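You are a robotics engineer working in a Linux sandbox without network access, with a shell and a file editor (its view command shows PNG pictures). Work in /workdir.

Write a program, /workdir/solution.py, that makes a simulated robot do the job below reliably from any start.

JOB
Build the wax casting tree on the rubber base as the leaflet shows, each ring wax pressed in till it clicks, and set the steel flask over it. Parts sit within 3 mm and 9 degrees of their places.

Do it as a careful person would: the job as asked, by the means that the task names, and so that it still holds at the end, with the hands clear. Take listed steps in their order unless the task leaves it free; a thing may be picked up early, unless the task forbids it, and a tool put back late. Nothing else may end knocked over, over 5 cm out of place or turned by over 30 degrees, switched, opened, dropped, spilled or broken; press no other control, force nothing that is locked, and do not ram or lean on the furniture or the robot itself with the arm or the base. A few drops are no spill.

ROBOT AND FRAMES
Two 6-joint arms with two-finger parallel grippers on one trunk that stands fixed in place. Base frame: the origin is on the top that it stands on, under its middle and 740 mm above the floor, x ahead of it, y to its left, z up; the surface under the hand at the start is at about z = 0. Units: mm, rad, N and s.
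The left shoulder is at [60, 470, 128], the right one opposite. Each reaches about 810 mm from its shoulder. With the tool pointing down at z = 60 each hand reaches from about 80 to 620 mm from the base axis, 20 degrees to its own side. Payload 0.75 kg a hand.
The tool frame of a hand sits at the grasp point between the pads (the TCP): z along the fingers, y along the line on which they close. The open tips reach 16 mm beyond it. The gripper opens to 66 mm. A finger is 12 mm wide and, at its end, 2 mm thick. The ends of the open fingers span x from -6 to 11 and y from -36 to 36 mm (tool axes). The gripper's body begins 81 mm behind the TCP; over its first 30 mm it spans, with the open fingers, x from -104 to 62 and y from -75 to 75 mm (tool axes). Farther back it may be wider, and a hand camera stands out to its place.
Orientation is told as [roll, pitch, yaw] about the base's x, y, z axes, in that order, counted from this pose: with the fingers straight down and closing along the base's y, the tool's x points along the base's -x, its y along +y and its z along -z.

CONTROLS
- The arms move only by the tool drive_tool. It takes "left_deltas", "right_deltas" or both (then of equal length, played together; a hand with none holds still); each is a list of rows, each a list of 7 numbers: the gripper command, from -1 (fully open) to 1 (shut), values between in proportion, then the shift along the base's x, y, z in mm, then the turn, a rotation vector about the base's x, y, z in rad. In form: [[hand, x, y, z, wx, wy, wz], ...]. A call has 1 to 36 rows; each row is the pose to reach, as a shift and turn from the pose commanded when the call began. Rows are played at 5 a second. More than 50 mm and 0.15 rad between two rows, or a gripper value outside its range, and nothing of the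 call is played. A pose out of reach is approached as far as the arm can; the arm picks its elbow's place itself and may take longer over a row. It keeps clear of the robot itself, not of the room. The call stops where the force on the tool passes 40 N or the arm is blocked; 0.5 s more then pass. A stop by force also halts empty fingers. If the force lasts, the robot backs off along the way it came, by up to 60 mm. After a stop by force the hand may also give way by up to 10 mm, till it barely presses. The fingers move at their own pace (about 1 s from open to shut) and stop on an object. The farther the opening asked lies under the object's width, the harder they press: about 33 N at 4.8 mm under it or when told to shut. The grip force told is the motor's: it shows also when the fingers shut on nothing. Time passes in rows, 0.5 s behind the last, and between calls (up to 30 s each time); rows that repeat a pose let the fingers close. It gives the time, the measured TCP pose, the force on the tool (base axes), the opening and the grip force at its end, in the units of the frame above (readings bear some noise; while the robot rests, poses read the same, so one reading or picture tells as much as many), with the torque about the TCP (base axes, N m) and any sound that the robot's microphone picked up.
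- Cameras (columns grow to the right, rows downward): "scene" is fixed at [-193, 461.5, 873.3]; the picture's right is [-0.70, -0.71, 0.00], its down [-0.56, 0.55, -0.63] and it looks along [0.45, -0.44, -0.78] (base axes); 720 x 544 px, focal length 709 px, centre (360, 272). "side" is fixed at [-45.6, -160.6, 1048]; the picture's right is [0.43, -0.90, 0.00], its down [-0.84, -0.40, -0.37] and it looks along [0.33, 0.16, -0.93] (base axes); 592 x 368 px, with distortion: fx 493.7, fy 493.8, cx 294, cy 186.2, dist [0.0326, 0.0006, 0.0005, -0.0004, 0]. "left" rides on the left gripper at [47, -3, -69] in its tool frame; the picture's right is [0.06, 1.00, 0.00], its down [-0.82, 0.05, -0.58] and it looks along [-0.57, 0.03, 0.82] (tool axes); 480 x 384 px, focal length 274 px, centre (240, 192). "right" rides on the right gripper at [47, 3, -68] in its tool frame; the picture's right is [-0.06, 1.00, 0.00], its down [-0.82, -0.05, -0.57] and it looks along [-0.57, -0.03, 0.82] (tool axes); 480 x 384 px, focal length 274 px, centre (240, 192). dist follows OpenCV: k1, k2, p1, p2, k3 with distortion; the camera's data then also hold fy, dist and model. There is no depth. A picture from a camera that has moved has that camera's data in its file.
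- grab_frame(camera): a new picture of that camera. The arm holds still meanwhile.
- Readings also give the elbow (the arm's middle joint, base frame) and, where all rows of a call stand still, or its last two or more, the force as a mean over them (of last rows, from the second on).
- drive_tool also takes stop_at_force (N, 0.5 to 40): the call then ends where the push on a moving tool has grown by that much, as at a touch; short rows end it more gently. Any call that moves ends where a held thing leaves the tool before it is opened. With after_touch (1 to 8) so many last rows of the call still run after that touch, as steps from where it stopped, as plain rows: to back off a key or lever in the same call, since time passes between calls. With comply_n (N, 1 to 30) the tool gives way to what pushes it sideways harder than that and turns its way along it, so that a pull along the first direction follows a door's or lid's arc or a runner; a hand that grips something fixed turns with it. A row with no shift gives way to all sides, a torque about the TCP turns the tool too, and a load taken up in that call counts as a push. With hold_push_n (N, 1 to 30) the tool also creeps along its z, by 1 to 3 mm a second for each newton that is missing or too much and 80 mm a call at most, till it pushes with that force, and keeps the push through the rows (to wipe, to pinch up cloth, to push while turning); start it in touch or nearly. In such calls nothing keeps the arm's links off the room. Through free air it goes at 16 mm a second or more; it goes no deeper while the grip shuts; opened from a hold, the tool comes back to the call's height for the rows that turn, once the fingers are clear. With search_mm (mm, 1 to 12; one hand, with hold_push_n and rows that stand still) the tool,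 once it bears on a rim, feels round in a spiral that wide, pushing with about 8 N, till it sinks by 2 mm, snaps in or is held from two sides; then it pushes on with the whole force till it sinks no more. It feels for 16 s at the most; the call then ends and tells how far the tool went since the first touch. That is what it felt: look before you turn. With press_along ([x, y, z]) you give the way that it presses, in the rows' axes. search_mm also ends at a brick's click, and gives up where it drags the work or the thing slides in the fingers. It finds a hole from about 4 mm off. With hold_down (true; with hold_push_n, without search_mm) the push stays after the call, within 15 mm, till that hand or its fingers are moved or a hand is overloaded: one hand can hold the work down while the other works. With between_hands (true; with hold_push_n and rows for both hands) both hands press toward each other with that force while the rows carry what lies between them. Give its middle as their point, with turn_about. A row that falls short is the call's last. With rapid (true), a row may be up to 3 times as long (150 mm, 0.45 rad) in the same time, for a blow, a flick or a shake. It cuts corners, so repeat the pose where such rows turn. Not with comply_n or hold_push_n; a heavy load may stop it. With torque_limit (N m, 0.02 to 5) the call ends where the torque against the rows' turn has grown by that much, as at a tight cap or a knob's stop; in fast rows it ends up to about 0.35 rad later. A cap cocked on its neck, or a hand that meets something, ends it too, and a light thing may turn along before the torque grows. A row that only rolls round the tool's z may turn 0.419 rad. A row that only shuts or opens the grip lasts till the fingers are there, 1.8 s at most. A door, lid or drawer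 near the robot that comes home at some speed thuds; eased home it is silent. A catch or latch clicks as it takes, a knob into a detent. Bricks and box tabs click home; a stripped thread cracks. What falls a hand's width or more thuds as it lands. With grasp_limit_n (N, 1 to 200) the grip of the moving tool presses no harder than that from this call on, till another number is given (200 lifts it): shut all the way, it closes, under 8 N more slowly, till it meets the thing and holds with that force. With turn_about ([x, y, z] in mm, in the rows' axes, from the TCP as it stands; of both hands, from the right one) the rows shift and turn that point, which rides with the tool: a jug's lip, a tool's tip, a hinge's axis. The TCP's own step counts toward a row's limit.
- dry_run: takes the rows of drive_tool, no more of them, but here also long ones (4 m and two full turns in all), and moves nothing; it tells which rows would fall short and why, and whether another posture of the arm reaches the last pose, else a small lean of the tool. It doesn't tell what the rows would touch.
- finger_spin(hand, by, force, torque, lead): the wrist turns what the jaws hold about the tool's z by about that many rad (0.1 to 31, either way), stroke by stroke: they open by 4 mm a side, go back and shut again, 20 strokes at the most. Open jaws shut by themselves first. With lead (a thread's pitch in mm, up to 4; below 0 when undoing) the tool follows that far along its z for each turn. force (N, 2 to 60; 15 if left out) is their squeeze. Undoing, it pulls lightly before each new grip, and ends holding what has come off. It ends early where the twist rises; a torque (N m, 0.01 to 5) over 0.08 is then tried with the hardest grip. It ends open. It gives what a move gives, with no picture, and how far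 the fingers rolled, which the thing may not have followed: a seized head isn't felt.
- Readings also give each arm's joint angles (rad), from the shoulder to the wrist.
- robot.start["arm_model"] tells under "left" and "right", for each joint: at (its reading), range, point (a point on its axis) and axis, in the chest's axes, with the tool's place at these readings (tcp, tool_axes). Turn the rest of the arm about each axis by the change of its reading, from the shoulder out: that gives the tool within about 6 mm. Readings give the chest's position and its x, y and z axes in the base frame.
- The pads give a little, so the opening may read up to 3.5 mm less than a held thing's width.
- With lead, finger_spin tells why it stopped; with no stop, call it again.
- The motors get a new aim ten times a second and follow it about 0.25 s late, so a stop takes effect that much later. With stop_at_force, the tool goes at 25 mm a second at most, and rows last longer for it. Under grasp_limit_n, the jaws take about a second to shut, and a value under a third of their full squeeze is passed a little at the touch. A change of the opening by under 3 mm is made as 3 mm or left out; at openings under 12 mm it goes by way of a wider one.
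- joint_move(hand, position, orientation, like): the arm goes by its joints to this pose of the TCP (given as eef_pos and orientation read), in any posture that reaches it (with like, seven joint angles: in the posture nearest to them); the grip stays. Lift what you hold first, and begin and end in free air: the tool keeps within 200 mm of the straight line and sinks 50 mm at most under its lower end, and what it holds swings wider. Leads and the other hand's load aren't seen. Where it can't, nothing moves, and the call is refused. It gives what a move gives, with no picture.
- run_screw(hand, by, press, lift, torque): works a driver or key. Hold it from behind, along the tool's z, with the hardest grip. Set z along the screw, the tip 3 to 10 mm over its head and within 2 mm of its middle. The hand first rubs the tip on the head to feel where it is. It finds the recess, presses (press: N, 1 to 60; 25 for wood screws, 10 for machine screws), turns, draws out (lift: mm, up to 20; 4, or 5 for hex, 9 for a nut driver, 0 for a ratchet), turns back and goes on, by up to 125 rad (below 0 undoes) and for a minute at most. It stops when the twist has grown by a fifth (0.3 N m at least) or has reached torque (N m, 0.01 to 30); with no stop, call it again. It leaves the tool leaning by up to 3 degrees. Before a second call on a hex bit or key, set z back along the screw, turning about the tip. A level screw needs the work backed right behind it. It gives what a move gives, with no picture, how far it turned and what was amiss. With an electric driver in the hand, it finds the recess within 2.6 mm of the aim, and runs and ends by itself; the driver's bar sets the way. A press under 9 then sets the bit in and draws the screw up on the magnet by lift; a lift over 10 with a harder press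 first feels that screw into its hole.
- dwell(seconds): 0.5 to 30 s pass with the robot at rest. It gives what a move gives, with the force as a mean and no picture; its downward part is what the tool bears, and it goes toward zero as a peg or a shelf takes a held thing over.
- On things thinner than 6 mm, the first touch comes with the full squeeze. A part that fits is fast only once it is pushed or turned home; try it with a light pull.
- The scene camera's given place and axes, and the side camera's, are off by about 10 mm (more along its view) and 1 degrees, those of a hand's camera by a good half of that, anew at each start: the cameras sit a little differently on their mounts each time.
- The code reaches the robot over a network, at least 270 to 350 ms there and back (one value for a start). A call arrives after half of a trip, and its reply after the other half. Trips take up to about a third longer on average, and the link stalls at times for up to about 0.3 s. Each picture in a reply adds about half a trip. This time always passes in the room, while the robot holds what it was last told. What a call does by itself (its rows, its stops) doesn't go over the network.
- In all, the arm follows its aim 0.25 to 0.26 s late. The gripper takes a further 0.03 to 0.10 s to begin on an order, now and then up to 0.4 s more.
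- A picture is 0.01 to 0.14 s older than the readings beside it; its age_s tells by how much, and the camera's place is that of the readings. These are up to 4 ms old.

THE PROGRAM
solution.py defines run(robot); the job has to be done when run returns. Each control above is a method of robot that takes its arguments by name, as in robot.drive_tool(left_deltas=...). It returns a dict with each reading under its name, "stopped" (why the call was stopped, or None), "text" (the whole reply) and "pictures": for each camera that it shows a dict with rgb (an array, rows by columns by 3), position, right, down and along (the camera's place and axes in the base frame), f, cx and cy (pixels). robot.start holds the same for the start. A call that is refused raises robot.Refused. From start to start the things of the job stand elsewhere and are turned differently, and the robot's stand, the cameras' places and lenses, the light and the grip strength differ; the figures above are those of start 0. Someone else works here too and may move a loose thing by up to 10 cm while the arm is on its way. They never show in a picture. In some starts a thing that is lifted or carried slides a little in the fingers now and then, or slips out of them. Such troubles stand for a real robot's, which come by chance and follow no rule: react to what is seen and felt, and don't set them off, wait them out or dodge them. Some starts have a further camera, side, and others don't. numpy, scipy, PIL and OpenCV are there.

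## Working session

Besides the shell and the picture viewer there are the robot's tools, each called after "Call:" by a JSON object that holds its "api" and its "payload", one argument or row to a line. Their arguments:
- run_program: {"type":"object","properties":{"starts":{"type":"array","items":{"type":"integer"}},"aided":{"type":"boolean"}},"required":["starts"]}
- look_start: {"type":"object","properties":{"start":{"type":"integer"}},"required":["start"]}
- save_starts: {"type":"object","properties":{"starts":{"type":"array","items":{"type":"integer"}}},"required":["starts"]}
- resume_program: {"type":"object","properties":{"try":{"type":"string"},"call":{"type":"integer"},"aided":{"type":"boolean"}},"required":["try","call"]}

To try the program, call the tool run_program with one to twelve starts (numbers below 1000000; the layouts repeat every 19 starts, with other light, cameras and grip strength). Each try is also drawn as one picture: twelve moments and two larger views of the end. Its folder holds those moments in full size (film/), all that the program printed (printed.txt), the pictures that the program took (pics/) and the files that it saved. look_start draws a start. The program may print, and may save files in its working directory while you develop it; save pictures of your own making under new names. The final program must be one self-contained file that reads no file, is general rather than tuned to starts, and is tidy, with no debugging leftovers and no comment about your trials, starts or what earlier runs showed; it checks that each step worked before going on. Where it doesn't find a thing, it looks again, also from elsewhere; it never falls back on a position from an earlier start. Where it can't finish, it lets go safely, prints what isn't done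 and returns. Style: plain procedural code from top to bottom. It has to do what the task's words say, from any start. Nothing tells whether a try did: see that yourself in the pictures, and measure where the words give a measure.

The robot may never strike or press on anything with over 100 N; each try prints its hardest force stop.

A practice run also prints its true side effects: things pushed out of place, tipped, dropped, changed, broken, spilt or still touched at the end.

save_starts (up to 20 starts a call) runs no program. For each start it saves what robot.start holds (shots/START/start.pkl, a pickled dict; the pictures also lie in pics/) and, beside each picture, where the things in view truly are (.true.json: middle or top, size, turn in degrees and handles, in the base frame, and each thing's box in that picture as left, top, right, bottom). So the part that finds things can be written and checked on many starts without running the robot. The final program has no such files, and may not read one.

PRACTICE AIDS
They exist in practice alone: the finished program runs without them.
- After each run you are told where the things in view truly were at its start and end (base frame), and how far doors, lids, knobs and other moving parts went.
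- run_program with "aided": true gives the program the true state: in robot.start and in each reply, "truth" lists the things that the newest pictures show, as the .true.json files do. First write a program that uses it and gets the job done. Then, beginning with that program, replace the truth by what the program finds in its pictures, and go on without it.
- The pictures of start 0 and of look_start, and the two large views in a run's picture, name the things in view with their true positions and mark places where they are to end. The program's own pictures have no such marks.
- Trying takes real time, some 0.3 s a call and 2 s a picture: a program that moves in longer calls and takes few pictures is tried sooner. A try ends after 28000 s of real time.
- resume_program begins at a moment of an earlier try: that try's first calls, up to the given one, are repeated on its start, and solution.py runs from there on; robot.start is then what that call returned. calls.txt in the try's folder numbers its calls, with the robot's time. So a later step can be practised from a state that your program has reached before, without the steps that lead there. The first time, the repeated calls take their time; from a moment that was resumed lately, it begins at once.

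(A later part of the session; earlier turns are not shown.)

```bash
cd /workdir && cat src/p1*.py src/p2*.py
```

```text
"""Builds the wax casting tree on the rubber base and sets the flask over it.

Each part has a 3D model whose outline is fitted to the hand cameras' pictures.
A survey of the table finds the parts and calibrates both arms. Then the parts
are fetched in the leaflet's order, lined up by sight, seated and checked.
Units are mm, rad and N. Poses are 4 x 4 matrices in the base frame. A hand's
frame has the tool's axes and its origin midway between the fingertips.
"""
from types import SimpleNamespace as Record

import cv2
import numpy as np
from scipy.spatial import cKDTree
from scipy.spatial.transform import Rotation

PI = np.pi
UP = np.array([0., 0., 1.])
world = Record(robot=None, arms=[], things=[], base=None, astray=[], clicks=0)


class Trouble(Exception):
    """A step did not work as planned."""


# ---------------------------------------------------------------- poses

def pose(R=np.eye(3), p=(0, 0, 0)):
    T = np.eye(4)
    T[:3, :3], T[:3, 3] = R, p
    return T


def turn(x=0., y=0., z=0.):
    return pose(cv2.Rodrigues(np.array([x, y, z], float))[0])


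def shift(x=0., y=0., z=0.):
    return pose(p=(x, y, z))


def inv(T):
    return pose(T[:3, :3].T, -T[:3, 3] @ T[:3, :3])


def apply(T, points):
    return np.asarray(points) @ T[:3, :3].T + T[:3, 3]


def nudge(T, d):
    """T shifted by d[:3] and turned about its own origin by d[3:6]."""
    return pose(turn(*d[3:6])[:3, :3] @ T[:3, :3], T[:3, 3] + d[:3])


def diff(A, B):
    """The nudge that takes B to A."""
    return np.r_[A[:3, 3] - B[:3, 3], Rotation.from_matrix(A[:3, :3] @ B[:3, :3].T).as_rotvec()]


def norm(v):
    return np.linalg.norm(v, axis=-1)


def first(row):
    return row[0]


def apart(A, B):
    return norm(A[:2, 3] - B[:2, 3])


def yaw_of(T):
    return np.arctan2(T[1, 0], T[0, 0])


def on_table(x, y, yaw=0.):
    return shift(x, y) @ turn(z=yaw)


def upright(T):
    return shift(*T[:3, 3]) @ turn(z=yaw_of(T))


def trust(sigmas, frame=np.eye(4), T=None):
    """Information matrix of a pose T that may shift along and turn about the frame's axes by so much."""
    A = np.kron(np.eye(2), frame[:3, :3].T)
    if T is not None:
        A[:3, 3:] = np.cross(frame[:3, 3] - T[:3, 3], frame[:3, :3].T)
    return A.T @ np.diag(np.asarray(sigmas, float) ** -2) @ A


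# ---------------------------------------------------------------- shapes

def circle(count):
    a = np.arange(count) * 2 * PI / count
    return np.c_[np.cos(a), np.sin(a), 0 * a]


def grid(x0, x1, y0, y1, step):
    return np.mgrid[x0:x1 + 1e-6:step, y0:y1 + 1e-6:step].reshape(2, -1).T


def subdivide(rows, step):
    out = []
    for a, b in zip(rows, rows[1:]):
        n = max(1, int(np.ceil(norm(b - a).max() / step)))
        out += [a + (b - a) * k / n for k in range(n)]
    return np.array(out + [rows[-1]])


def loft(loops, step=7):
    """Outward-facing quads that join a series of closed loops."""
    G = np.asarray(loops, float)
    G = subdivide(subdivide(np.concatenate([G, G[:, :1]], 1), step).swapaxes(0, 1), step)
    Q = np.stack([G[:-1, :-1], G[1:, :-1], G[1:, 1:], G[:-1, 1:]], 2).reshape(-1, 4, 3)
    volume = (np.cross(Q[:, 2] - Q[:, 0], Q[:, 3] - Q[:, 1]) * Q.mean(1)).sum()
    return Q if volume > 0 else Q[:, ::-1]


def lathe(profile, sides=24):
    """A profile of (radius, z) spun about z; four sides give a square bar."""
    a = (np.arange(sides) + .5) * 2 * PI / sides
    k = 2 ** .5 if sides == 4 else 1 + (PI / sides) ** 2 / 5
    return loft([np.c_[r * k * np.cos(a), r * k * np.sin(a), np.full(sides, z)] for r, z in profile])


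def stack(sections, step=7):
    """A solid through rectangles given as (x0, x1, y0, y1, z)."""
    L = [np.array([[a, c, z], [b, c, z], [b, d, z], [a, d, z]], float) for a, b, c, d, z in sections]
    return loft([L[0] * 0 + L[0].mean(0)] + L + [L[-1] * 0 + L[-1].mean(0)], step)


def box(x0, x1, y0, y1, z0, z1):
    return stack([(x0, x1, y0, y1, z0), (x0, x1, y0, y1, z1)])


def tube(r0, r1, z0, z1, bevel=0.):
    b = max(bevel, .01)
    return [(r0, z0), (r1 - b, z0), (r1, z0 + b), (r1, z1 - b), (r1 - b, z1), (r0, z1), (r0, z0)]


def mesh(*solids):
    """Faces of the solids, and points along their convex edges with both faces' normals."""
    normals, edges = [], []
    for Q in solids:
        N = np.cross(Q[:, 2] - Q[:, 0], Q[:, 3] - Q[:, 1])
        N /= norm(N)[:, None]
        normals.append(N)
        A, B = Q.reshape(-1, 3), np.roll(Q, -1, 1).reshape(-1, 3)
        real = norm(B - A) > 1e-6
        A, B, N = A[real], B[real], np.repeat(N, 4, 0)[real]
        i, j = cKDTree(A + B).query_pairs(1e-5, output_type='ndarray').T
        convex = (np.cross(N[i], N[j]) * (B - A)[i]).sum(1) > .01 * norm(B - A)[i]
        for a, b, n1, n2 in zip(A[i[convex]], B[i[convex]], N[i[convex]], N[j[convex]]):
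            n = int(np.ceil(norm(b - a) / 1.5))
            edges += [(a + (b - a) * (k + .5) / n, (b - a) / n, n1, n2) for k in range(n)]
    quads = np.concatenate(solids)
    corners = quads.reshape(-1, 3)
    cloud = corners[np.unique((corners / 2.5).round(), axis=0, return_index=True)[1]]
    low, high = corners.min(0), corners.max(0)
    return Record(quads=quads, normals=np.concatenate(normals), centres=quads.mean(1), edges=np.array(edges),
                  cloud=cloud, middle=(low + high) / 2, radius=norm(corners - (low + high) / 2).max())


def ring_mesh(*head):
    """A ring in the xz plane about its origin, with its stem along -z."""
    band = apply(turn(x=PI / 2), lathe(tube(8.5, 10.52, -3.55, 3.55, .5), 40))
    stem = lathe([(0, -STEM_TIP), (1.5, -STEM_TIP), (2, 2.5 - STEM_TIP), (2, -COLLAR), (3.6, -COLLAR),
                  (3.6, -11.7), (2.6, -11.7), (2.6, -10.2), (0, -10.2)], 16)
    return mesh(band, stem, *head)


def runner_mesh():
    branch = [box(7.5, 23.3, -2.9, 2.9, .8, 5.95),
              lathe([(0, 0), (5.12, 0), (5.12, 11.95), (0, 11.95)]) + [BRANCH, 0, 0]]
    return mesh(lathe(tube(4.3, 8.27, 0, 11.95, .55), 4),
                *[apply(quarter, solid) for solid in branch for quarter in QUARTERS])


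QUARTERS = [turn(z=k * PI / 2) for k in range(4)]
BRANCH = 27.5      # from a runner's middle to its sockets
COLLAR = 13.7      # from a ring's middle to the collar that seats on a socket
STEM_TIP = 20.7    # from a ring's middle to the end of its stem
FINGER = [(-4.9, 4.9, 0, 1.9, 0), (-28.6, 17.8, 6.6, 30.6, -65), (-32, 25, 7.8, 31, -77), (-32, 25, 9, 31, -96)]
SHAPES = dict(
    base=mesh(lathe([(0, 0), (52.4, 0), (52.4, 15.8), (51.7, 16.5), (48, 16.5), (47, 5), (14, 5), (10, 22),
                     (0, 22)], 64)),
    rod=mesh(box(-4, 4, -4, 4, 0, 76)),
    runner=runner_mesh(),
    spacer=mesh(lathe(tube(6, 8.9, 0, 34, .2), 32)),
    blue=ring_mesh(),
    green=ring_mesh(box(-6.5, 6.5, -4.9, 4.9, 8.7, 12)),
    purple=ring_mesh(lathe([(0, 8.3), (5.3, 8.3), (7.25, 10.55), (6, 13.95), (0, 13.95)])),
    flask=mesh(lathe(tube(42.8, 44.9, 0, 120), 64)),
    rack=mesh(box(-15.7, 15.7, -110, 110, 0, 16.3)),
    block=mesh(box(-19.7, 19.7, -24.7, 24.7, 0, 23.7)),
    leaflet=mesh(stack([(0, 193, -210, 210, 0), (134, 136, -210, 210, 265)], 14)),
    post=mesh(lathe([(0, 0), (52, 0), (52, 45), (40, 75), (28, 110), (28, 400), (0, 400)])),
    pedestal=mesh(lathe([(0, 0), (124, 0), (124, 26), (112, 98), (65, 100), (65, 150), (0, 150)])),
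    finger=mesh(stack(FINGER)),
    thumb=mesh(stack([(a, b, -d, -c, z) for a, b, c, d, z in FINGER])))

# The ways that each kind of thing rests: its pose over a spot of the table,
# and the turn about the vertical after which it looks the same (0: any turn).
RESTS = dict(
    base=dict(upright=(shift(), 0)),
    flask=dict(upright=(shift(), 0)),
    rod=dict(racked=(shift(z=4), PI / 2), upright=(shift(), PI / 2), lying=(shift(0, 38, 4) @ turn(x=PI / 2), PI)),
    runner=dict(upright=(shift(), PI / 2), inverted=(shift(z=12) @ turn(x=PI), PI / 2)),
    spacer=dict(upright=(shift(), 0), lying=(shift(0, 17, 9) @ turn(x=PI / 2), PI)),
    blue=dict(racked=(shift(z=16 + COLLAR), PI), lying=(shift(z=4) @ turn(x=PI / 2), 2 * PI)),
    green=dict(lying=(shift(z=4.5) @ turn(x=1.52), 2 * PI)),
    purple=dict(lying=(shift(z=5.4) @ turn(x=1.43), 2 * PI)))
KINDS = dict(black=['base'], red=['rod', 'spacer'], orange=['runner'], yellow=['runner'],
             blue=['blue'], green=['green'], purple=['purple'])


def new_thing(kind, colour, T, rest=None):
    """A thing's pose T counts from its owner: the table (None), another thing or an arm."""
    return Record(kind=kind, colour=colour, shape=SHAPES[kind], T=T, rest=rest, owner=None, seat=None, clicked=False)


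def title(thing):
    return f'{thing.colour} {"ring" if thing.kind == thing.colour else thing.kind}'


def place(thing):
    return thing.T if thing.owner is None else place(thing.owner) @ thing.T


def put(thing, T, owner):
    thing.T, thing.owner = (T if owner is None else inv(place(owner)) @ T), owner


def all_but(*things):
    return [t for t in world.things if not any(t is u for u in things)]


def part(kind, colour):
    return next(t for t in world.things if (t.kind, t.colour) == (kind, colour))


def loose(kind, colour):
    return [t for t in world.things if (t.kind, t.colour) == (kind, colour) and t.owner is None]


def load(owner):
    """All that an arm holds, or that is mounted on a thing."""
    return [u for t in world.things if t.owner is owner for u in [t] + load(t)]


def tree():
    return [world.base] + load(world.base)


# ---------------------------------------------------------------- pictures

HUES = dict(red=(-20, 10), orange=(10, 24), wood=(24, 39), yellow=(39, 60), green=(110, 165),
            blue=(205, 245), purple=(255, 305))


def colour_cast(rgb):
    pixels = rgb[::4, ::4].reshape(-1, 3).astype(float)
    grey = pixels[(pixels.min(1) > 60) & (np.ptp(pixels, axis=1) < .3 * pixels.max(1))]
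    return np.median(grey / grey.mean(1, keepdims=True), 0) if len(grey) else np.ones(3)


def develop(pic):
    """Adds brightness, colour and a soft mask for each colour of thing to a picture."""
    image = (pic.rgb / pic.arm.cast).astype(np.float32)
    ycc = cv2.cvtColor(image, cv2.COLOR_RGB2YCrCb)
    pic.luma, pic.chroma = ycc[..., 0].copy(), ycc[..., 1:].copy()
    hue, sat, value = cv2.split(cv2.cvtColor(cv2.GaussianBlur(image, (0, 0), .7), cv2.COLOR_RGB2HSV))
    hue = (hue + 30) % 360 - 30
    vivid = np.clip((sat * value - 4) / (value * .11 + 4) - .5, 0, 1)
    pic.masks = {name: vivid * ((hue > a) & (hue <= b)) for name, (a, b) in HUES.items()}
    pic.masks['black'] = (1 - vivid) * np.clip((88 - pic.luma) / 16, 0, 1)
    return pic


def project(pic, points):
    P = (points - pic.T[:3, 3]) @ pic.T[:3, :3]
    return P[..., :2] / np.maximum(P[..., 2:], 1) * pic.f + pic.centre


def ray(pic, pixel):
    return pic.T[:3, :3] @ np.r_[(pixel - pic.centre) / pic.f, 1]


def ground(pic, pixel, z):
    """The point at height z that a pixel shows."""
    way = ray(pic, pixel)
    return pic.T[:3, 3] + way * (z - pic.T[2, 3]) / min(way[2], -.05)


def in_view(pic, pixels, border=4):
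    return ((pixels > border) & (pixels < np.array(pic.rgb.shape[1::-1]) - 1 - border)).all(-1)


def sample(image, pixels, mode=cv2.INTER_LINEAR):
    return cv2.remap(image, pixels.astype(np.float32), None, mode, borderMode=cv2.BORDER_REPLICATE)


def fingers(pic):
    return [(SHAPES['finger'], pic.hand @ shift(y=pic.opening / 2), 'black'),
            (SHAPES['thumb'], pic.hand @ shift(y=-pic.opening / 2), 'black')]


def render(pic, items):
    """A picture of the (shape, pose, colour) items in which a pixel holds its item's number."""
    labels = np.zeros(pic.rgb.shape[:2], np.uint8)
    faces, numbers = [], []
    for k, (shape, T, _) in enumerate(items):
        eye = apply(inv(T), pic.T[:3, 3])
        quads = apply(T, shape.quads[(shape.normals * (shape.centres - eye)).sum(1) < 0])
        faces.append(quads[((quads - pic.T[:3, 3]) @ pic.T[:3, 2]).min(1) > 4])
        numbers += [k + 1] * len(faces[-1])
    faces = np.concatenate(faces)
    corners = (project(pic, faces) * 16).round().astype(np.int32)
    for k in np.argsort(-norm(faces.mean(1) - pic.T[:3, 3])):
        cv2.fillConvexPoly(labels, corners[k], numbers[k], 8, 4)
    return labels


def neighbours(pic, group):
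    """The fingers, and the other things that may overlap the group in the picture."""
    def cone(thing):
        way = apply(place(thing), thing.shape.middle) - pic.T[:3, 3]
        return way / norm(way), np.arcsin(min(1, thing.shape.radius / norm(way)))
    cones = [cone(t) for t in group]
    items = fingers(pic)
    for thing in all_but(*group):
        way, width = cone(thing)
        if thing.colour and any(way @ w > np.cos(width + a) for w, a in cones):
            items.append((thing.shape, place(thing), thing.colour))
    return items


def outline(pic, items, k, labels):
    """Points of item k's visible outline, with outward normals and lengths in the picture."""
    shape, T, colour = items[k]
    point, along, n1, n2 = shape.edges.swapaxes(0, 1)
    view = point - apply(inv(T), pic.T[:3, 3])
    side = (n1 * view).sum(1)
    top = (point[:, 2] > 119.9) & (colour == 'steel')
    rim = top & (norm(point[:, :2]) < 44)  # of the flask's rim, the inner edge shows best
    keep = (side * (n2 * view).sum(1) < 0) & ~top | rim
    keep[keep] = in_view(pic, project(pic, apply(T, point[keep])))
    points = apply(T, point[keep])
    if not keep.any():
        return points, np.zeros((0, 2)), np.zeros(0)
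    pixels = project(pic, points)
    step = project(pic, apply(T, (point + along)[keep])) - pixels
    length = norm(step) + 1e-9
    normal = step[:, ::-1] * [1, -1] * (np.sign(side[keep]) / length)[:, None]
    seen = sample(labels, pixels[:, None] + normal[:, None] * np.array([[-.7], [2], [3.5]]), cv2.INTER_NEAREST)
    alike = np.array([False] + [c == colour for _, _, c in items])
    good = (seen[:, 0] == k + 1) & (rim[keep] | ~alike[seen[:, 1:]].any(1))
    return points[good], normal[good], np.minimum(length[good], 6)


def find_edges(pic, colour, pixels, normal, reach):
    """Where along each normal this colour ends, and whether such an edge shows."""
    s = np.arange(-reach - 3, reach + 3.1, .5)
    lines = pixels[:, None] + normal[:, None] * s[:, None]
    luma = sample(pic.luma, lines)
    slope = luma[:, 8:-4] - luma[:, 4:-8]
    if colour == 'steel':
        slope, weight = abs(slope), .5
    elif colour == 'black':
        weight = .3 * sample(pic.masks[colour], lines)[:, 2:-10]
    else:
        mask = sample(pic.masks[colour], lines)
        chroma = sample(pic.chroma, lines) * (100 / (cv2.GaussianBlur(luma, (0, 1), 2.2) + 15))[..., None] ** .3
        slope = np.hypot(norm(chroma[:, 8:-4] - chroma[:, 4:-8]), .3 * slope)
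        weight = np.maximum(mask[:, 2:-10], mask[:, 4:-8]) * (1 - .9 * mask[:, 11:-1])
    s = s[7:-7]
    a, b, c = slope[:, :-2], slope[:, 1:-1], slope[:, 2:]
    merit = (slope * weight)[:, 1:-1] * np.exp(-.5 * (s / reach) ** 2) * ((b >= a) & (b > c))
    best = np.arange(len(pixels)), merit.argmax(1)
    offset = s[best[1]] + np.clip(.25 * (a - c)[best] / np.minimum((a - 2 * b + c)[best], -1e-6), -.5, .5)
    return pixels + normal * offset[:, None], merit[best] > 1.5


def slide_onto(pic, items, count, reach):
    """The picture shift that lays the first items best on their colours."""
    labels = render(pic, items)
    x, y, w, h = cv2.boundingRect(((labels > 0) & (labels <= count)).astype(np.uint8))
    if w == 0:
        return np.zeros(2)
    clear = render(pic, fingers(pic)) == 0
    grid = np.arange(-reach, reach + 1)
    merit = -.02 * (grid[:, None] ** 2 + grid ** 2)
    for colour in {c for _, _, c in items[:count]} - {'steel'}:
        own = np.isin(labels[y:y + h, x:x + w], [k + 1 for k in range(count) if items[k][2] == colour])
        mask = np.pad((pic.masks[colour] - .4) * clear, reach)[y:y + h + 2 * reach, x:x + w + 2 * reach]
        merit = merit + cv2.matchTemplate(mask, own.astype(np.float32), cv2.TM_CCORR)
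    return np.array(cv2.minMaxLoc(merit)[3], float) - reach


def fit(pic, group, prior, slide=0, reaches=(6, 4, 2), anchor=None, start=None):
    """Fits things that move as one to a picture, giving a new pose of the first of them.

    prior tells how well the anchor (by default the present pose) is known.
    The score is the share of the visible outline that lies on edges.
    """
    T = place(group[0])
    anchor = T if anchor is None else anchor
    members = [(t.shape, inv(T) @ place(t), t.colour) for t in group]
    others, T = neighbours(pic, group), T if start is None else start
    result, blur = Record(T=T, score=0., length=0., info=np.zeros((6, 6))), 0.
    if slide:
        middle = apply(T, group[0].shape.middle)
        pixel = project(pic, middle)
        moved = slide_onto(pic, [(s, T @ G, c) for s, G, c in members] + others, len(group), slide)
        J = (project(pic, middle + np.eye(3)) - pixel).T
        T = shift(*np.linalg.solve(J.T @ J + prior[:3, :3] * .01, J.T @ moved)) @ T
    for reach in reaches:
        items = [(s, T @ G, c) for s, G, c in members] + others
        labels = render(pic, items)
        rows = []
        for k, thing in enumerate(group):
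            points, normal, length = outline(pic, items, k, labels)
            if len(points):
                rows.append((apply(inv(T), points), normal, length,
                             *find_edges(pic, thing.colour, project(pic, points), normal, reach)))
        if not rows:
            return result
        local, normal, length, edge, found = (np.concatenate(column) for column in zip(*rows))
        for _ in range(4):
            points = apply(T, local)
            P = apply(inv(pic.T), points)
            miss = ((edge - project(pic, points)) * normal).sum(1)
            slope = (np.c_[normal, -(normal * P[:, :2]).sum(1) / P[:, 2]] * pic.f / P[:, 2:]) @ pic.T[:3, :3].T
            J = np.c_[slope, np.cross(points - T[:3, 3], slope)]
            weight = found * length / 8 / (1 + ((miss - blur) / (.3 + reach / 3)) ** 2) ** 2
            share = weight / (weight.sum() + 16)  # blur moves all edges in or out alike
            blur, gain = share @ miss, (J - share @ J).T * weight
            info = gain @ J
            T = nudge(T, np.linalg.solve(info + prior, gain @ miss - prior @ diff(T, anchor)))
        result = Record(T=T, score=length @ (found & (abs(miss) < 1.2)) / length.sum(), length=length.sum(), info=info)
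    return result


def recognise(pic, colour, blob, slack):
    """The resting thing that best explains a blob of colour, or None."""
    pixel = np.argwhere(blob).mean(0)[::-1]
    guesses = []
    for kind in KINDS[colour]:
        for rest, (lie, period) in RESTS[kind].items():
            shape, tried = SHAPES[kind], []
            for yaw in np.arange(0, period, PI / 10) if period else [0]:
                T = turn(z=yaw) @ lie
                middle = apply(T, shape.middle)
                T = shift(*(ground(pic, pixel, middle[2]) - middle)) @ T
                holders = [(t.shape, t.T, t.colour) for t in world.things
                           if rest == 'racked' and t.colour == 'wood' and apart(t.T, T) < t.shape.radius]
                drawn = cv2.findNonZero((render(pic, [(shape, T, colour)] + holders) == 1).astype(np.uint8))
                if drawn is None or not .3 < blob.sum() / len(drawn) < 2.5:
                    continue
                centre = drawn[:, 0].mean(0)
                moved = np.clip((drawn[:, 0] + pixel - centre).round().astype(int), 0, np.array(blob.shape[::-1]) - 1)
                common = blob[moved[:, 1], moved[:, 0]].sum()
                T = shift(*(ground(pic, pixel, middle[2]) - ground(pic, centre, middle[2]))) @ T
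                tried.append((common / (len(drawn) + blob.sum() - common), new_thing(kind, colour, T, rest)))
            guesses += sorted(tried, key=lambda g: -g[0])[:3 if period > PI else 1]
    best = None
    for overlap, thing in guesses:
        if overlap > max(.4, max(g[0] for g in guesses) - .2):
            thing.fit = fit(pic, [thing], trust([10, 10, slack, slack / 250, slack / 250, .3]), reaches=(6, 4, 3, 2))
            thing.T = thing.fit.T
            drawn = render(pic, [(thing.shape, thing.T, colour)] + neighbours(pic, [thing])) == 1
            thing.merit = (thing.fit.score + (drawn & blob).sum() / (drawn | blob).sum()) / 2
            if thing.merit > (best.merit if best else .62):
                best = thing
    return best


def detect(pic, colour, slack=2.):
    """The things of a colour that rest in full view, apart from the known ones."""
    known = [(t.shape, place(t), t.colour) for t in world.things if t.colour == colour or t.kind == 'leaflet']
    labels = render(pic, fingers(pic) + known)
    hidden = cv2.dilate(np.isin(labels, (1, 2)).astype(np.uint8), np.ones((5, 5))) > 0
    hidden[[0, -1]] = hidden[:, [0, -1]] = True
    taken = cv2.dilate((labels > 2).astype(np.uint8), np.ones((7, 7))) > 0
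    mask = (pic.masks[colour] > .5).astype(np.uint8)
    mask = cv2.morphologyEx(mask, cv2.MORPH_OPEN if colour == 'black' else cv2.MORPH_CLOSE, np.ones((3, 3)))
    count, blobs, stats, centres = cv2.connectedComponentsWithStats(mask)
    found = []
    for k in range(1, count):
        x, y, _ = ground(pic, centres[k], 5)
        if stats[k, 4] > 40 and -120 < x < 680 and abs(y) < 600 and norm([x, y, 0] - pic.T[:3, 3]) < 560:
            blob = blobs == k
            if hidden[blob].sum() < .3 * stats[k, 4] ** .5 and taken[blob].mean() < .5:
                found.append(recognise(pic, colour, blob, slack))
    return [thing for thing in found if thing]
```

```bash
cd /workdir && cat src/p3*.py src/p4*.py
```

```text
# ---------------------------------------------------------------- arms

UPPER_ARM, FOREARM, TOOL_LENGTH = np.array([59.5, 0, 300]), 300., 199.75
JOINT_LOW = np.array([-3., -1.7, .42, -2.9, .25, -2.95])
JOINT_HIGH = np.array([3., 1.19, 3., 2.9, 2.15, 2.95])
# How far the joints end beyond their aim after a falling move and after a rising move.
USUAL_LAG = np.array([[.003, .027, .008, .003, .004, .002], [-.003, .005, -.003, -.003, -.002, -.002]])
STIFFNESS = np.array([43, 265, 227, 10, 37, 10]) * 1e3
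TIPS = shift(4, 0, 15)
DOWN = turn(y=PI)


def camera_pose(shot):
    u, _, v = np.linalg.svd(np.c_[shot['right'], shot['down'], shot['along']])
    return pose(u @ v, shot['position'])


def tool_reading(name, reply):
    return pose(Rotation.from_euler('xyz', reply[name + '_orientation']).as_matrix(), reply[name + '_eef_pos']) @ DOWN


def new_arm(name, start):
    """errors holds 6 joint offsets, 4 joint sags per N m, and a nudge of the hand on the wrist."""
    read = tool_reading(name, start)
    shot = start['pictures'].get(name) or world.robot.grab_frame(camera=name)['pictures'][name]
    camera = inv(read) @ camera_pose(shot)
    shoulder = np.add(start['arm_model'][name]['point'][1], start['chest position'])
    arm = Record(name=name, shoulder=shoulder, side=np.sign(shoulder[1]), errors=np.zeros(16), cast=np.ones(3),
                 camera=inv(TIPS) @ camera, aim=read, aim_known=False, grip=-1., lag=USUAL_LAG.copy(), owner=None)
    take_readings(arm, start)
    return arm


def joints(arm, tool):
    """Joint angles for a tool pose, with the elbow up; a pose out of reach gives a straight arm."""
    wrist = apply(tool, [0, 0, -TOOL_LENGTH]) - arm.shoulder
    upper, crook = norm(UPPER_ARM), np.arctan2(UPPER_ARM[0], UPPER_ARM[2])
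    bend = np.arccos(np.clip((wrist @ wrist - upper ** 2 - FOREARM ** 2) / (2 * upper * FOREARM), -1, 1))
    lean = np.arctan2(norm(wrist[:2]), wrist[2]) - np.arctan2(FOREARM * np.sin(bend), upper + FOREARM * np.cos(bend))
    waist = np.arctan2(wrist[1], wrist[0])
    M = turn(y=-lean - bend) @ turn(z=-waist) @ tool
    return np.array([waist, lean - crook, bend + crook, np.arctan2(M[1, 2], M[0, 2]),
                     np.arccos(np.clip(M[2, 2], -1, 1)), np.arctan2(M[2, 1], -M[2, 0])])


def chain(arm, q):
    """A point on each joint's axis, the axes, and the tool's pose."""
    frames = [shift(*arm.shoulder) @ turn(z=q[0])]
    for link in (turn(y=q[1]), shift(*UPPER_ARM) @ turn(y=q[2]), shift(z=FOREARM) @ turn(z=q[3]),
                 turn(y=q[4]), turn(z=q[5])):
        frames.append(frames[-1] @ link)
    frames = np.array(frames)
    return frames[:, :3, 3], frames[range(6), :3, [2, 1, 1, 2, 1, 2]], frames[5] @ shift(z=TOOL_LENGTH)


def jacobian(arm, q, point):
    origins, axes, _ = chain(arm, q)
    return np.r_[np.cross(axes, point - origins).T, axes.T]


def error_terms(arm, q):
    """How the joint offsets and the sag under the arm's own weight add to the joint angles."""
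    origins, axes, tool = chain(arm, q)
    torque = np.zeros(6)
    for n, mass, centre in ((2, .8, .3 * origins[1] + .7 * origins[2]), (3, .75, .4 * origins[2] + .6 * origins[3]),
                            (6, .85, apply(tool, [-12, 0, -115]))):
        torque[:n] += np.cross(axes[:n], centre - origins[:n])[:, 2] * -.00981 * mass
    return np.c_[np.eye(6), np.diag(torque)[:, 1:5]]


def true_hand(arm, read):
    q = joints(arm, read)
    return chain(arm, q + error_terms(arm, q) @ arm.errors[:10])[2] @ nudge(TIPS, arm.errors[10:])


def joints_for(arm, hand):
    """The joint readings at which the hand truly has this pose."""
    q = joints(arm, hand @ inv(nudge(TIPS, arm.errors[10:])))
    return q - error_terms(arm, q) @ arm.errors[:10]


def joint_room(arm, hand):
    q = joints(arm, hand @ inv(TIPS)) - arm.errors[:6]
    return min((q - JOINT_LOW).min(), (JOINT_HIGH - q).min())


def take_readings(arm, reply):
    arm.reply, arm.read, arm.opening = reply, tool_reading(arm.name, reply), reply[arm.name + '_opening']
    arm.force = np.array(reply.get(arm.name + '_mean force', reply[arm.name + '_ft_force']))
    arm.T = true_hand(arm, arm.read)


def drive(arm, aims, **options):
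    """Plays tool poses as rows."""
    for first in range(0, len(aims), 36):
        part = aims[first:first + 36]
        rows = [[arm.grip, *diff(aim, arm.aim).tolist()] for aim in part]
        try:
            take_readings(arm, world.robot.drive_tool(**{arm.name + '_deltas': rows}, **options))
        except world.robot.Refused as refusal:
            raise Trouble(f'a move was refused: {refusal}')
        arm.aim = part[-1]
        world.clicks += sum(str(arm.reply.get('heard')).count(sound) for sound in ('snap', 'click'))
        if arm.reply['stopped'] or 'out of reach' in arm.reply['text']:
            arm.aim, arm.aim_known = arm.read, False
            raise Trouble(f'the {arm.name} arm did not get there: {arm.reply["stopped"] or "out of reach"}')


def pin_aim(arm):
    """Rows count from the commanded pose; an absolute move in free air makes that known again."""
    if not arm.aim_known:
        angles = Rotation.from_matrix((arm.aim @ DOWN)[:3, :3]).as_euler('xyz')
        try:
            take_readings(arm, world.robot.joint_move(hand=arm.name, position=arm.aim[:3, 3].tolist(),
                                                      orientation=angles.tolist(),
                                                      like=arm.reply[arm.name + '_joint angles']))
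            arm.aim_known = True
        except world.robot.Refused:
            pass


def move(arm, stations, step=40.):
    """Drives from the present aim through these joint angles, by at most step mm a row."""
    aims, q = [], joints(arm, arm.aim)
    for goal in stations:
        goal = np.clip(goal, JOINT_LOW - .025, JOINT_HIGH + .025)
        for n in range(1, 200):
            way = [chain(arm, q + (goal - q) * k / n)[2] for k in range(n + 1)]
            if all(norm(d[:3]) < step and norm(d[3:]) < .145 for d in map(diff, way[1:], way)):
                break
        aims, q = aims + way[1:], goal
    drive(arm, aims)


def set_opening(arm, opening, **options):
    arm.grip = float(np.clip(1 - opening / 33, -1, 1))
    drive(arm, [arm.aim] * 2, **options)


def look(arm):
    shot = world.robot.grab_frame(camera=arm.name)['pictures'][arm.name]
    pic = Record(arm=arm, rgb=shot['rgb'], f=shot['f'], centre=np.array([shot['cx'], shot['cy']]) - .5,
                 read=arm.read, opening=arm.opening)
    locate_camera(pic)
    return develop(pic)


def locate_camera(pic):
    pic.hand = true_hand(pic.arm, pic.read)
    pic.T = pic.hand @ pic.arm.camera


# ---------------------------------------------------------------- survey

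# Views of the table: bearing from the shoulder toward the table's middle, distance from
# the shoulder, height, and the hand's swivel, backward lean and sideways lean.
VIEWS = [(.2, 350, 250, 0, .15, 0), (.6, 400, 240, -.6, .3, -.15), (1., 430, 225, 0, .15, 0),
         (1.15, 440, 200, -1.2, .35, -.2), (1.3, 390, 230, .5, .3, .1), (1.75, 250, 240, 0, .45, 0),
         (1.2, 260, 240, -.5, .3, .25), (.8, 330, 200, 1., .4, .2), (.6, 230, 240, 0, .3, 0),
         (.1, 240, 240, .4, .5, -.2)]
PARKED = (.05, 280, 240, 0, 0, 0)
WANTED = {('base', 'black'): 1, ('flask', 'steel'): 1, ('rod', 'red'): 1, ('spacer', 'red'): 1,
          ('runner', 'orange'): 1, ('runner', 'yellow'): 1,
          ('blue', 'blue'): 4, ('green', 'green'): 4, ('purple', 'purple'): 1}


def view_pose(arm, bearing, distance, height, swivel, back, sideways):
    way = -arm.side
    return (on_table(*arm.shoulder[:2], way * bearing) @ shift(distance, 0, height) @ turn(z=way * swivel)
            @ turn(way * sideways, back) @ DOWN)


def fit_fingers(pic, camera):
    """How well the fingers' outline fits, and the camera's pose on the hand that follows from it."""
    bare = Record(**{**vars(pic), 'opening': 1e3, 'T': pic.hand @ camera})
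    pair = [new_thing(kind, 'black', T) for kind, (_, T, _) in zip(('finger', 'thumb'), fingers(pic))]
    result = fit(bare, pair, trust([8, 8, 8, .01, .01, .01]), 50, (25, 18, 12, 8, 5, 3, 2))
    return result.score, inv(result.T @ shift(y=-pic.opening / 2)) @ bare.T


def calibrate_camera(arm, pics):
    """Finds the camera's colour cast and its true place on the hand."""
    arm.cast = np.median([colour_cast(pic.rgb[:len(pic.rgb) // 2]) for pic in pics], 0)
    rough = [fit_fingers(develop(pic), arm.camera @ shift(z=depth))
             for pic, depth in zip(pics, np.linspace(-22, 22, len(pics)))]
    start = pose(arm.camera[:3, :3], max(rough, key=lambda r: r[0])[1][:3, 3])
    fine = sorted((fit_fingers(pic, start) for pic in pics), key=lambda r: -r[0])
    arm.camera = nudge(start, np.median([diff(camera, start) for _, camera in fine[:7]], 0))
    for pic in pics:
        locate_camera(pic)


def sightings(pics, slack):
    seen = []
    for pic in pics:
        for colour in KINDS:
            for thing in detect(pic, colour, slack):
                thing.pic, thing.in_camera = pic, inv(pic.T) @ thing.T
                seen.append(thing)
    return seen


def group_sightings(seen, gate):
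    """Lists of the sightings that show one and the same thing, the clearest first."""
    groups = []
    for thing in sorted(seen, key=lambda t: -t.merit):
        near = [(apart(g[0].T, thing.T), k) for k, g in enumerate(groups)
                if (g[0].kind, g[0].colour, g[0].rest) == (thing.kind, thing.colour, thing.rest)
                and not any(t.pic is thing.pic for t in g)]
        if near and min(near)[0] < gate:
            groups[min(near)[1]].append(thing)
        else:
            groups.append([thing])
    return sorted(groups, key=lambda g: -sum(t.merit - .6 for t in g))


def calibrate_arms(pics, groups):
    """Adjusts both arms' errors till all views agree on where things rest on the table."""
    sigma = np.r_[np.tile([.03] * 6 + [.004] * 4 + [1.2] * 3 + [.005] * 3, 2), [.002] * 6 * len(pics),
                  [100.] * 2 * len(groups)]
    spots = [np.mean([t.T[:2, 3] for t in g], 0) for g in groups]
    x = np.r_[world.arms[0].errors, world.arms[1].errors, np.zeros(len(sigma) - 32)]
    for softness in (1e5, 1e4, 1e3, 100, 20, 10, 10):
        A, b = np.diag(sigma ** -2), -x / sigma ** 2
        for g, group in enumerate(groups):
            for thing in group:
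                arm, lie = thing.pic.arm, RESTS[thing.kind][thing.rest][0]
                own = 16 * (arm is world.arms[1]) + np.arange(16)
                play = 32 + 6 * [p is thing.pic for p in pics].index(True) + np.arange(6)
                spot = 32 + 6 * len(pics) + 2 * g + np.arange(2)
                q = joints(arm, thing.pic.read)
                terms = error_terms(arm, q)
                hand = chain(arm, q + terms @ x[own[:10]] + x[play])[2] @ nudge(TIPS, x[own[10:]])
                T, R = hand @ arm.camera @ thing.in_camera, hand[:3, :3]
                miss = np.r_[T[:2, 3] - spots[g] - x[spot], T[2, 3] - lie[2, 3],
                             np.cross(UP, T[:3, :3] @ lie[2, :3])[:2]]
                by_joints = jacobian(arm, q, T[:3, 3])
                by_hand = np.block([[R, np.cross(R.T, T[:3, 3] - hand[:3, 3]).T], [0 * R, R]])
                J = np.c_[by_joints @ terms, by_hand, by_joints, -np.eye(6, 2)][:5]
                sight = np.r_[T[:3, 3] - thing.pic.T[:3, 3], 0, 0] * .2 / thing.shape.radius
                spread = np.linalg.inv(thing.fit.info + trust([30, 30, 30, .3, .3, .3]))[:5, :5]
                W = np.linalg.inv(4 * spread + np.outer(sight, sight) + np.diag([.05, .05, .05, 1e-5, 1e-5]))
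                W /= 1 + miss @ W @ miss / softness
                index = np.r_[own, play, spot]
                A[np.ix_(index, index)] += J.T @ W @ J
                b[index] -= J.T @ W @ miss
        x += np.linalg.solve(A, b)
    world.arms[0].errors, world.arms[1].errors = x[:16], x[16:32]
    for pic in pics:
        locate_camera(pic)


def settled(thing):
    """A thing's pose set flat on the table, the way that it rests."""
    lie = RESTS[thing.kind][thing.rest][0] if thing.rest else shift()
    spot = thing.T @ inv(lie)
    return on_table(*spot[:2, 3], yaw_of(spot)) @ lie


def holder_of(thing):
    """The rack or block in which a thing stands, if any."""
    for t in world.things:
        if thing.rest == 'racked' and t.colour == 'wood':
            if (abs(apply(inv(t.T), thing.T[:3, 3])) < t.shape.cloud.max(0))[:2].all():
                return t


def sweep(pics, points, tangents, spots):
    """For each spot (x, y), how well an outline set down there lies on edges in all pictures."""
    total, count = np.zeros(len(spots)), np.zeros(len(spots))
    points = (points + np.c_[spots, np.zeros(len(spots))][:, None]).astype(np.float32)
    for pic in pics:
        shade = np.log(cv2.GaussianBlur(pic.luma, (0, 0), 1.2) + 20)
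        slope = np.dstack([cv2.Sobel(shade, cv2.CV_32F, 1, 0), cv2.Sobel(shade, cv2.CV_32F, 0, 1)])
        doubled = (slope[..., 0] + 1j * slope[..., 1]) ** 2
        doubled = cv2.GaussianBlur((doubled / (abs(doubled) + .02)).view(np.float32).reshape(slope.shape), (0, 0), 1.5)
        clear = cv2.erode((render(pic, fingers(pic)) == 0).astype(np.uint8), np.ones((13, 13)))
        pixels = project(pic, points)
        way = project(pic, points + tangents) - pixels
        angle = 2 * np.arctan2(way[..., 1], way[..., 0])
        edge = sample(doubled, pixels)
        shown = in_view(pic, pixels) & (sample(clear, pixels, cv2.INTER_NEAREST) > 0)
        total -= ((edge[..., 0] * np.cos(angle) + edge[..., 1] * np.sin(angle)) * shown).sum(1)
        count += shown.sum(1)
    return total / (count + points.shape[1])


def find_leaflet(pics):
    s = np.linspace(0, 1, 12)[:, None]
    lines = [([0, -210, 0], [0, 210, 0]), ([0, 0, 0], [0, 210, 0]),
             ([0, -210, 0], [100, 0, 198]), ([0, 210, 0], [100, 0, 198])]
    points = np.concatenate([a + s * np.array(d) for a, d in lines])
    tangents = np.concatenate([np.tile(d / norm(d), (len(s), 1)) for _, d in lines])
    spots, found = grid(330, 600, -200, 200, 5), []
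    for yaw in np.arange(-.2, .21, .02):
        merit = sweep(pics, apply(turn(z=yaw), points), apply(turn(z=yaw), tangents), spots)
        found.append((merit.max(), *spots[merit.argmax()], yaw))
    return new_thing('leaflet', None, on_table(*max(found)[1:]))


def find_flask(pics, spots):
    """The flask's rim and the near half of its foot stand out as edges, though its colour does not."""
    points = np.r_[43 * circle(32) + 120 * UP, 45 * circle(16)]
    solid = np.concatenate([apply(t.T, t.shape.cloud) for t in world.things if t.colour is None])
    spots = spots[cKDTree(solid[:, :2]).query(spots)[0] > 35]
    merit = sweep(pics, points, np.cross(UP, np.r_[circle(32), circle(16)]), spots)
    return new_thing('flask', 'steel', on_table(*spots[merit.argmax()]), 'upright') if merit.max() > .2 else None


def find_holders(pics):
    """The wooden racks and the rod's block, from a map of where the pictures show wood."""
    cells = np.dstack([*np.mgrid[0:600:2., -500:500:2.], np.full((300, 500), 16.)])
    votes, views = np.zeros((2, 300, 500))
    for pic in pics:
        pixels = project(pic, cells)
        shown = in_view(pic, pixels) & (sample(render(pic, fingers(pic)), pixels, cv2.INTER_NEAREST) == 0)
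        shown = shown * (1 - sample(pic.masks['blue'] + pic.masks['red'], pixels))
        if any(t.kind == 'flask' for t in world.things):
            flask = [(t.shape, t.T, t.colour) for t in world.things if t.kind == 'flask']
            shown *= sample(render(pic, flask), pixels, cv2.INTER_NEAREST) == 0
        votes, views = votes + shown * sample(pic.masks['wood'], pixels), views + shown
    wood = cv2.morphologyEx((votes > .6 * views + .1).astype(np.uint8), cv2.MORPH_CLOSE, np.ones((15, 15)))
    wood = cv2.morphologyEx(wood, cv2.MORPH_OPEN, np.ones((7, 7)))
    found = []
    for contour in cv2.findContours(wood, cv2.RETR_EXTERNAL, cv2.CHAIN_APPROX_NONE)[0]:
        (x, y), (a, b), angle = cv2.minAreaRect(cells[contour[:, 0, 1], contour[:, 0, 0], :2].astype(np.float32))
        kind = 'rack' if 150 < max(a, b) < 245 else 'block' if 38 < max(a, b) < 70 else None
        if kind and 24 < min(a, b) < 55:
            found.append(new_thing(kind, 'wood', on_table(x, y, np.radians(angle) + (a > b) * PI / 2)))
    return found


def missing():
    return {key: n - sum((t.kind, t.colour) == key for t in world.things) for key, n in WANTED.items()}


def adopt(groups):
    """Takes the best-seen things into the world, as far as such things are missing."""
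    for group in groups:
        thing = group[0]
        if missing()[thing.kind, thing.colour] and not any(
                t.colour == thing.colour and apart(place(t), thing.T) < 14 for t in world.things):
            thing.T[:2, 3] = np.median([t.T[:2, 3] for t in group], 0)
            if holder_of(thing):
                thing.T[:3, :3] = holder_of(thing).T[:3, :3]
            world.things.append(new_thing(thing.kind, thing.colour, settled(thing), thing.rest))


def understand(pics):
    """Calibrates cameras and arms on the first pictures, and maps the table."""
    for arm in world.arms:
        calibrate_camera(arm, [pic for pic in pics if pic.arm is arm])
    seen = sightings(pics, 12)
    for gate, unsure in ((40, ('rod', 'blue')), (14, ('rod',))):
        groups = group_sightings([t for t in seen if t.kind not in unsure], gate)
        calibrate_arms(pics, [g for g in groups if len(g) > 1])
        for thing in seen:
            thing.T = thing.pic.T @ thing.in_camera
    world.things = [find_leaflet(pics), new_thing('post', None, shift(x=-5))]
    world.things += [new_thing('pedestal', None, shift(*arm.shoulder[:2])) for arm in world.arms]
    world.things += filter(None, [find_flask(pics, grid(-40, 600, -520, 520, 5))])
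    world.things += find_holders(pics)
    groups = group_sightings(sightings(pics, 2), 12)
    calibrate_arms(pics, [g for g in groups if len(g) > 1])
    adopt(groups)


def survey():
    """Both hands look the table over from above. What they miss is marked to be searched for."""
    for arm in world.arms:
        pin_aim(arm)
        move(arm, [joints_for(arm, view_pose(arm, *PARKED))])
    pics = []
    for arm in world.arms:
        for view in VIEWS:
            move(arm, [joints_for(arm, view_pose(arm, *view))] * 2)
            pics.append(look(arm))
        move(arm, [joints_for(arm, view_pose(arm, *PARKED))])
    understand(pics)
    middle = np.mean([t.T[:2, 3] for t in world.things], 0)
    world.astray = [new_thing(*key, on_table(*middle)) for key, count in missing().items() for _ in range(count)]
    world.things += world.astray
    world.base = part('base', 'black')
    checkpoint('survey')
```

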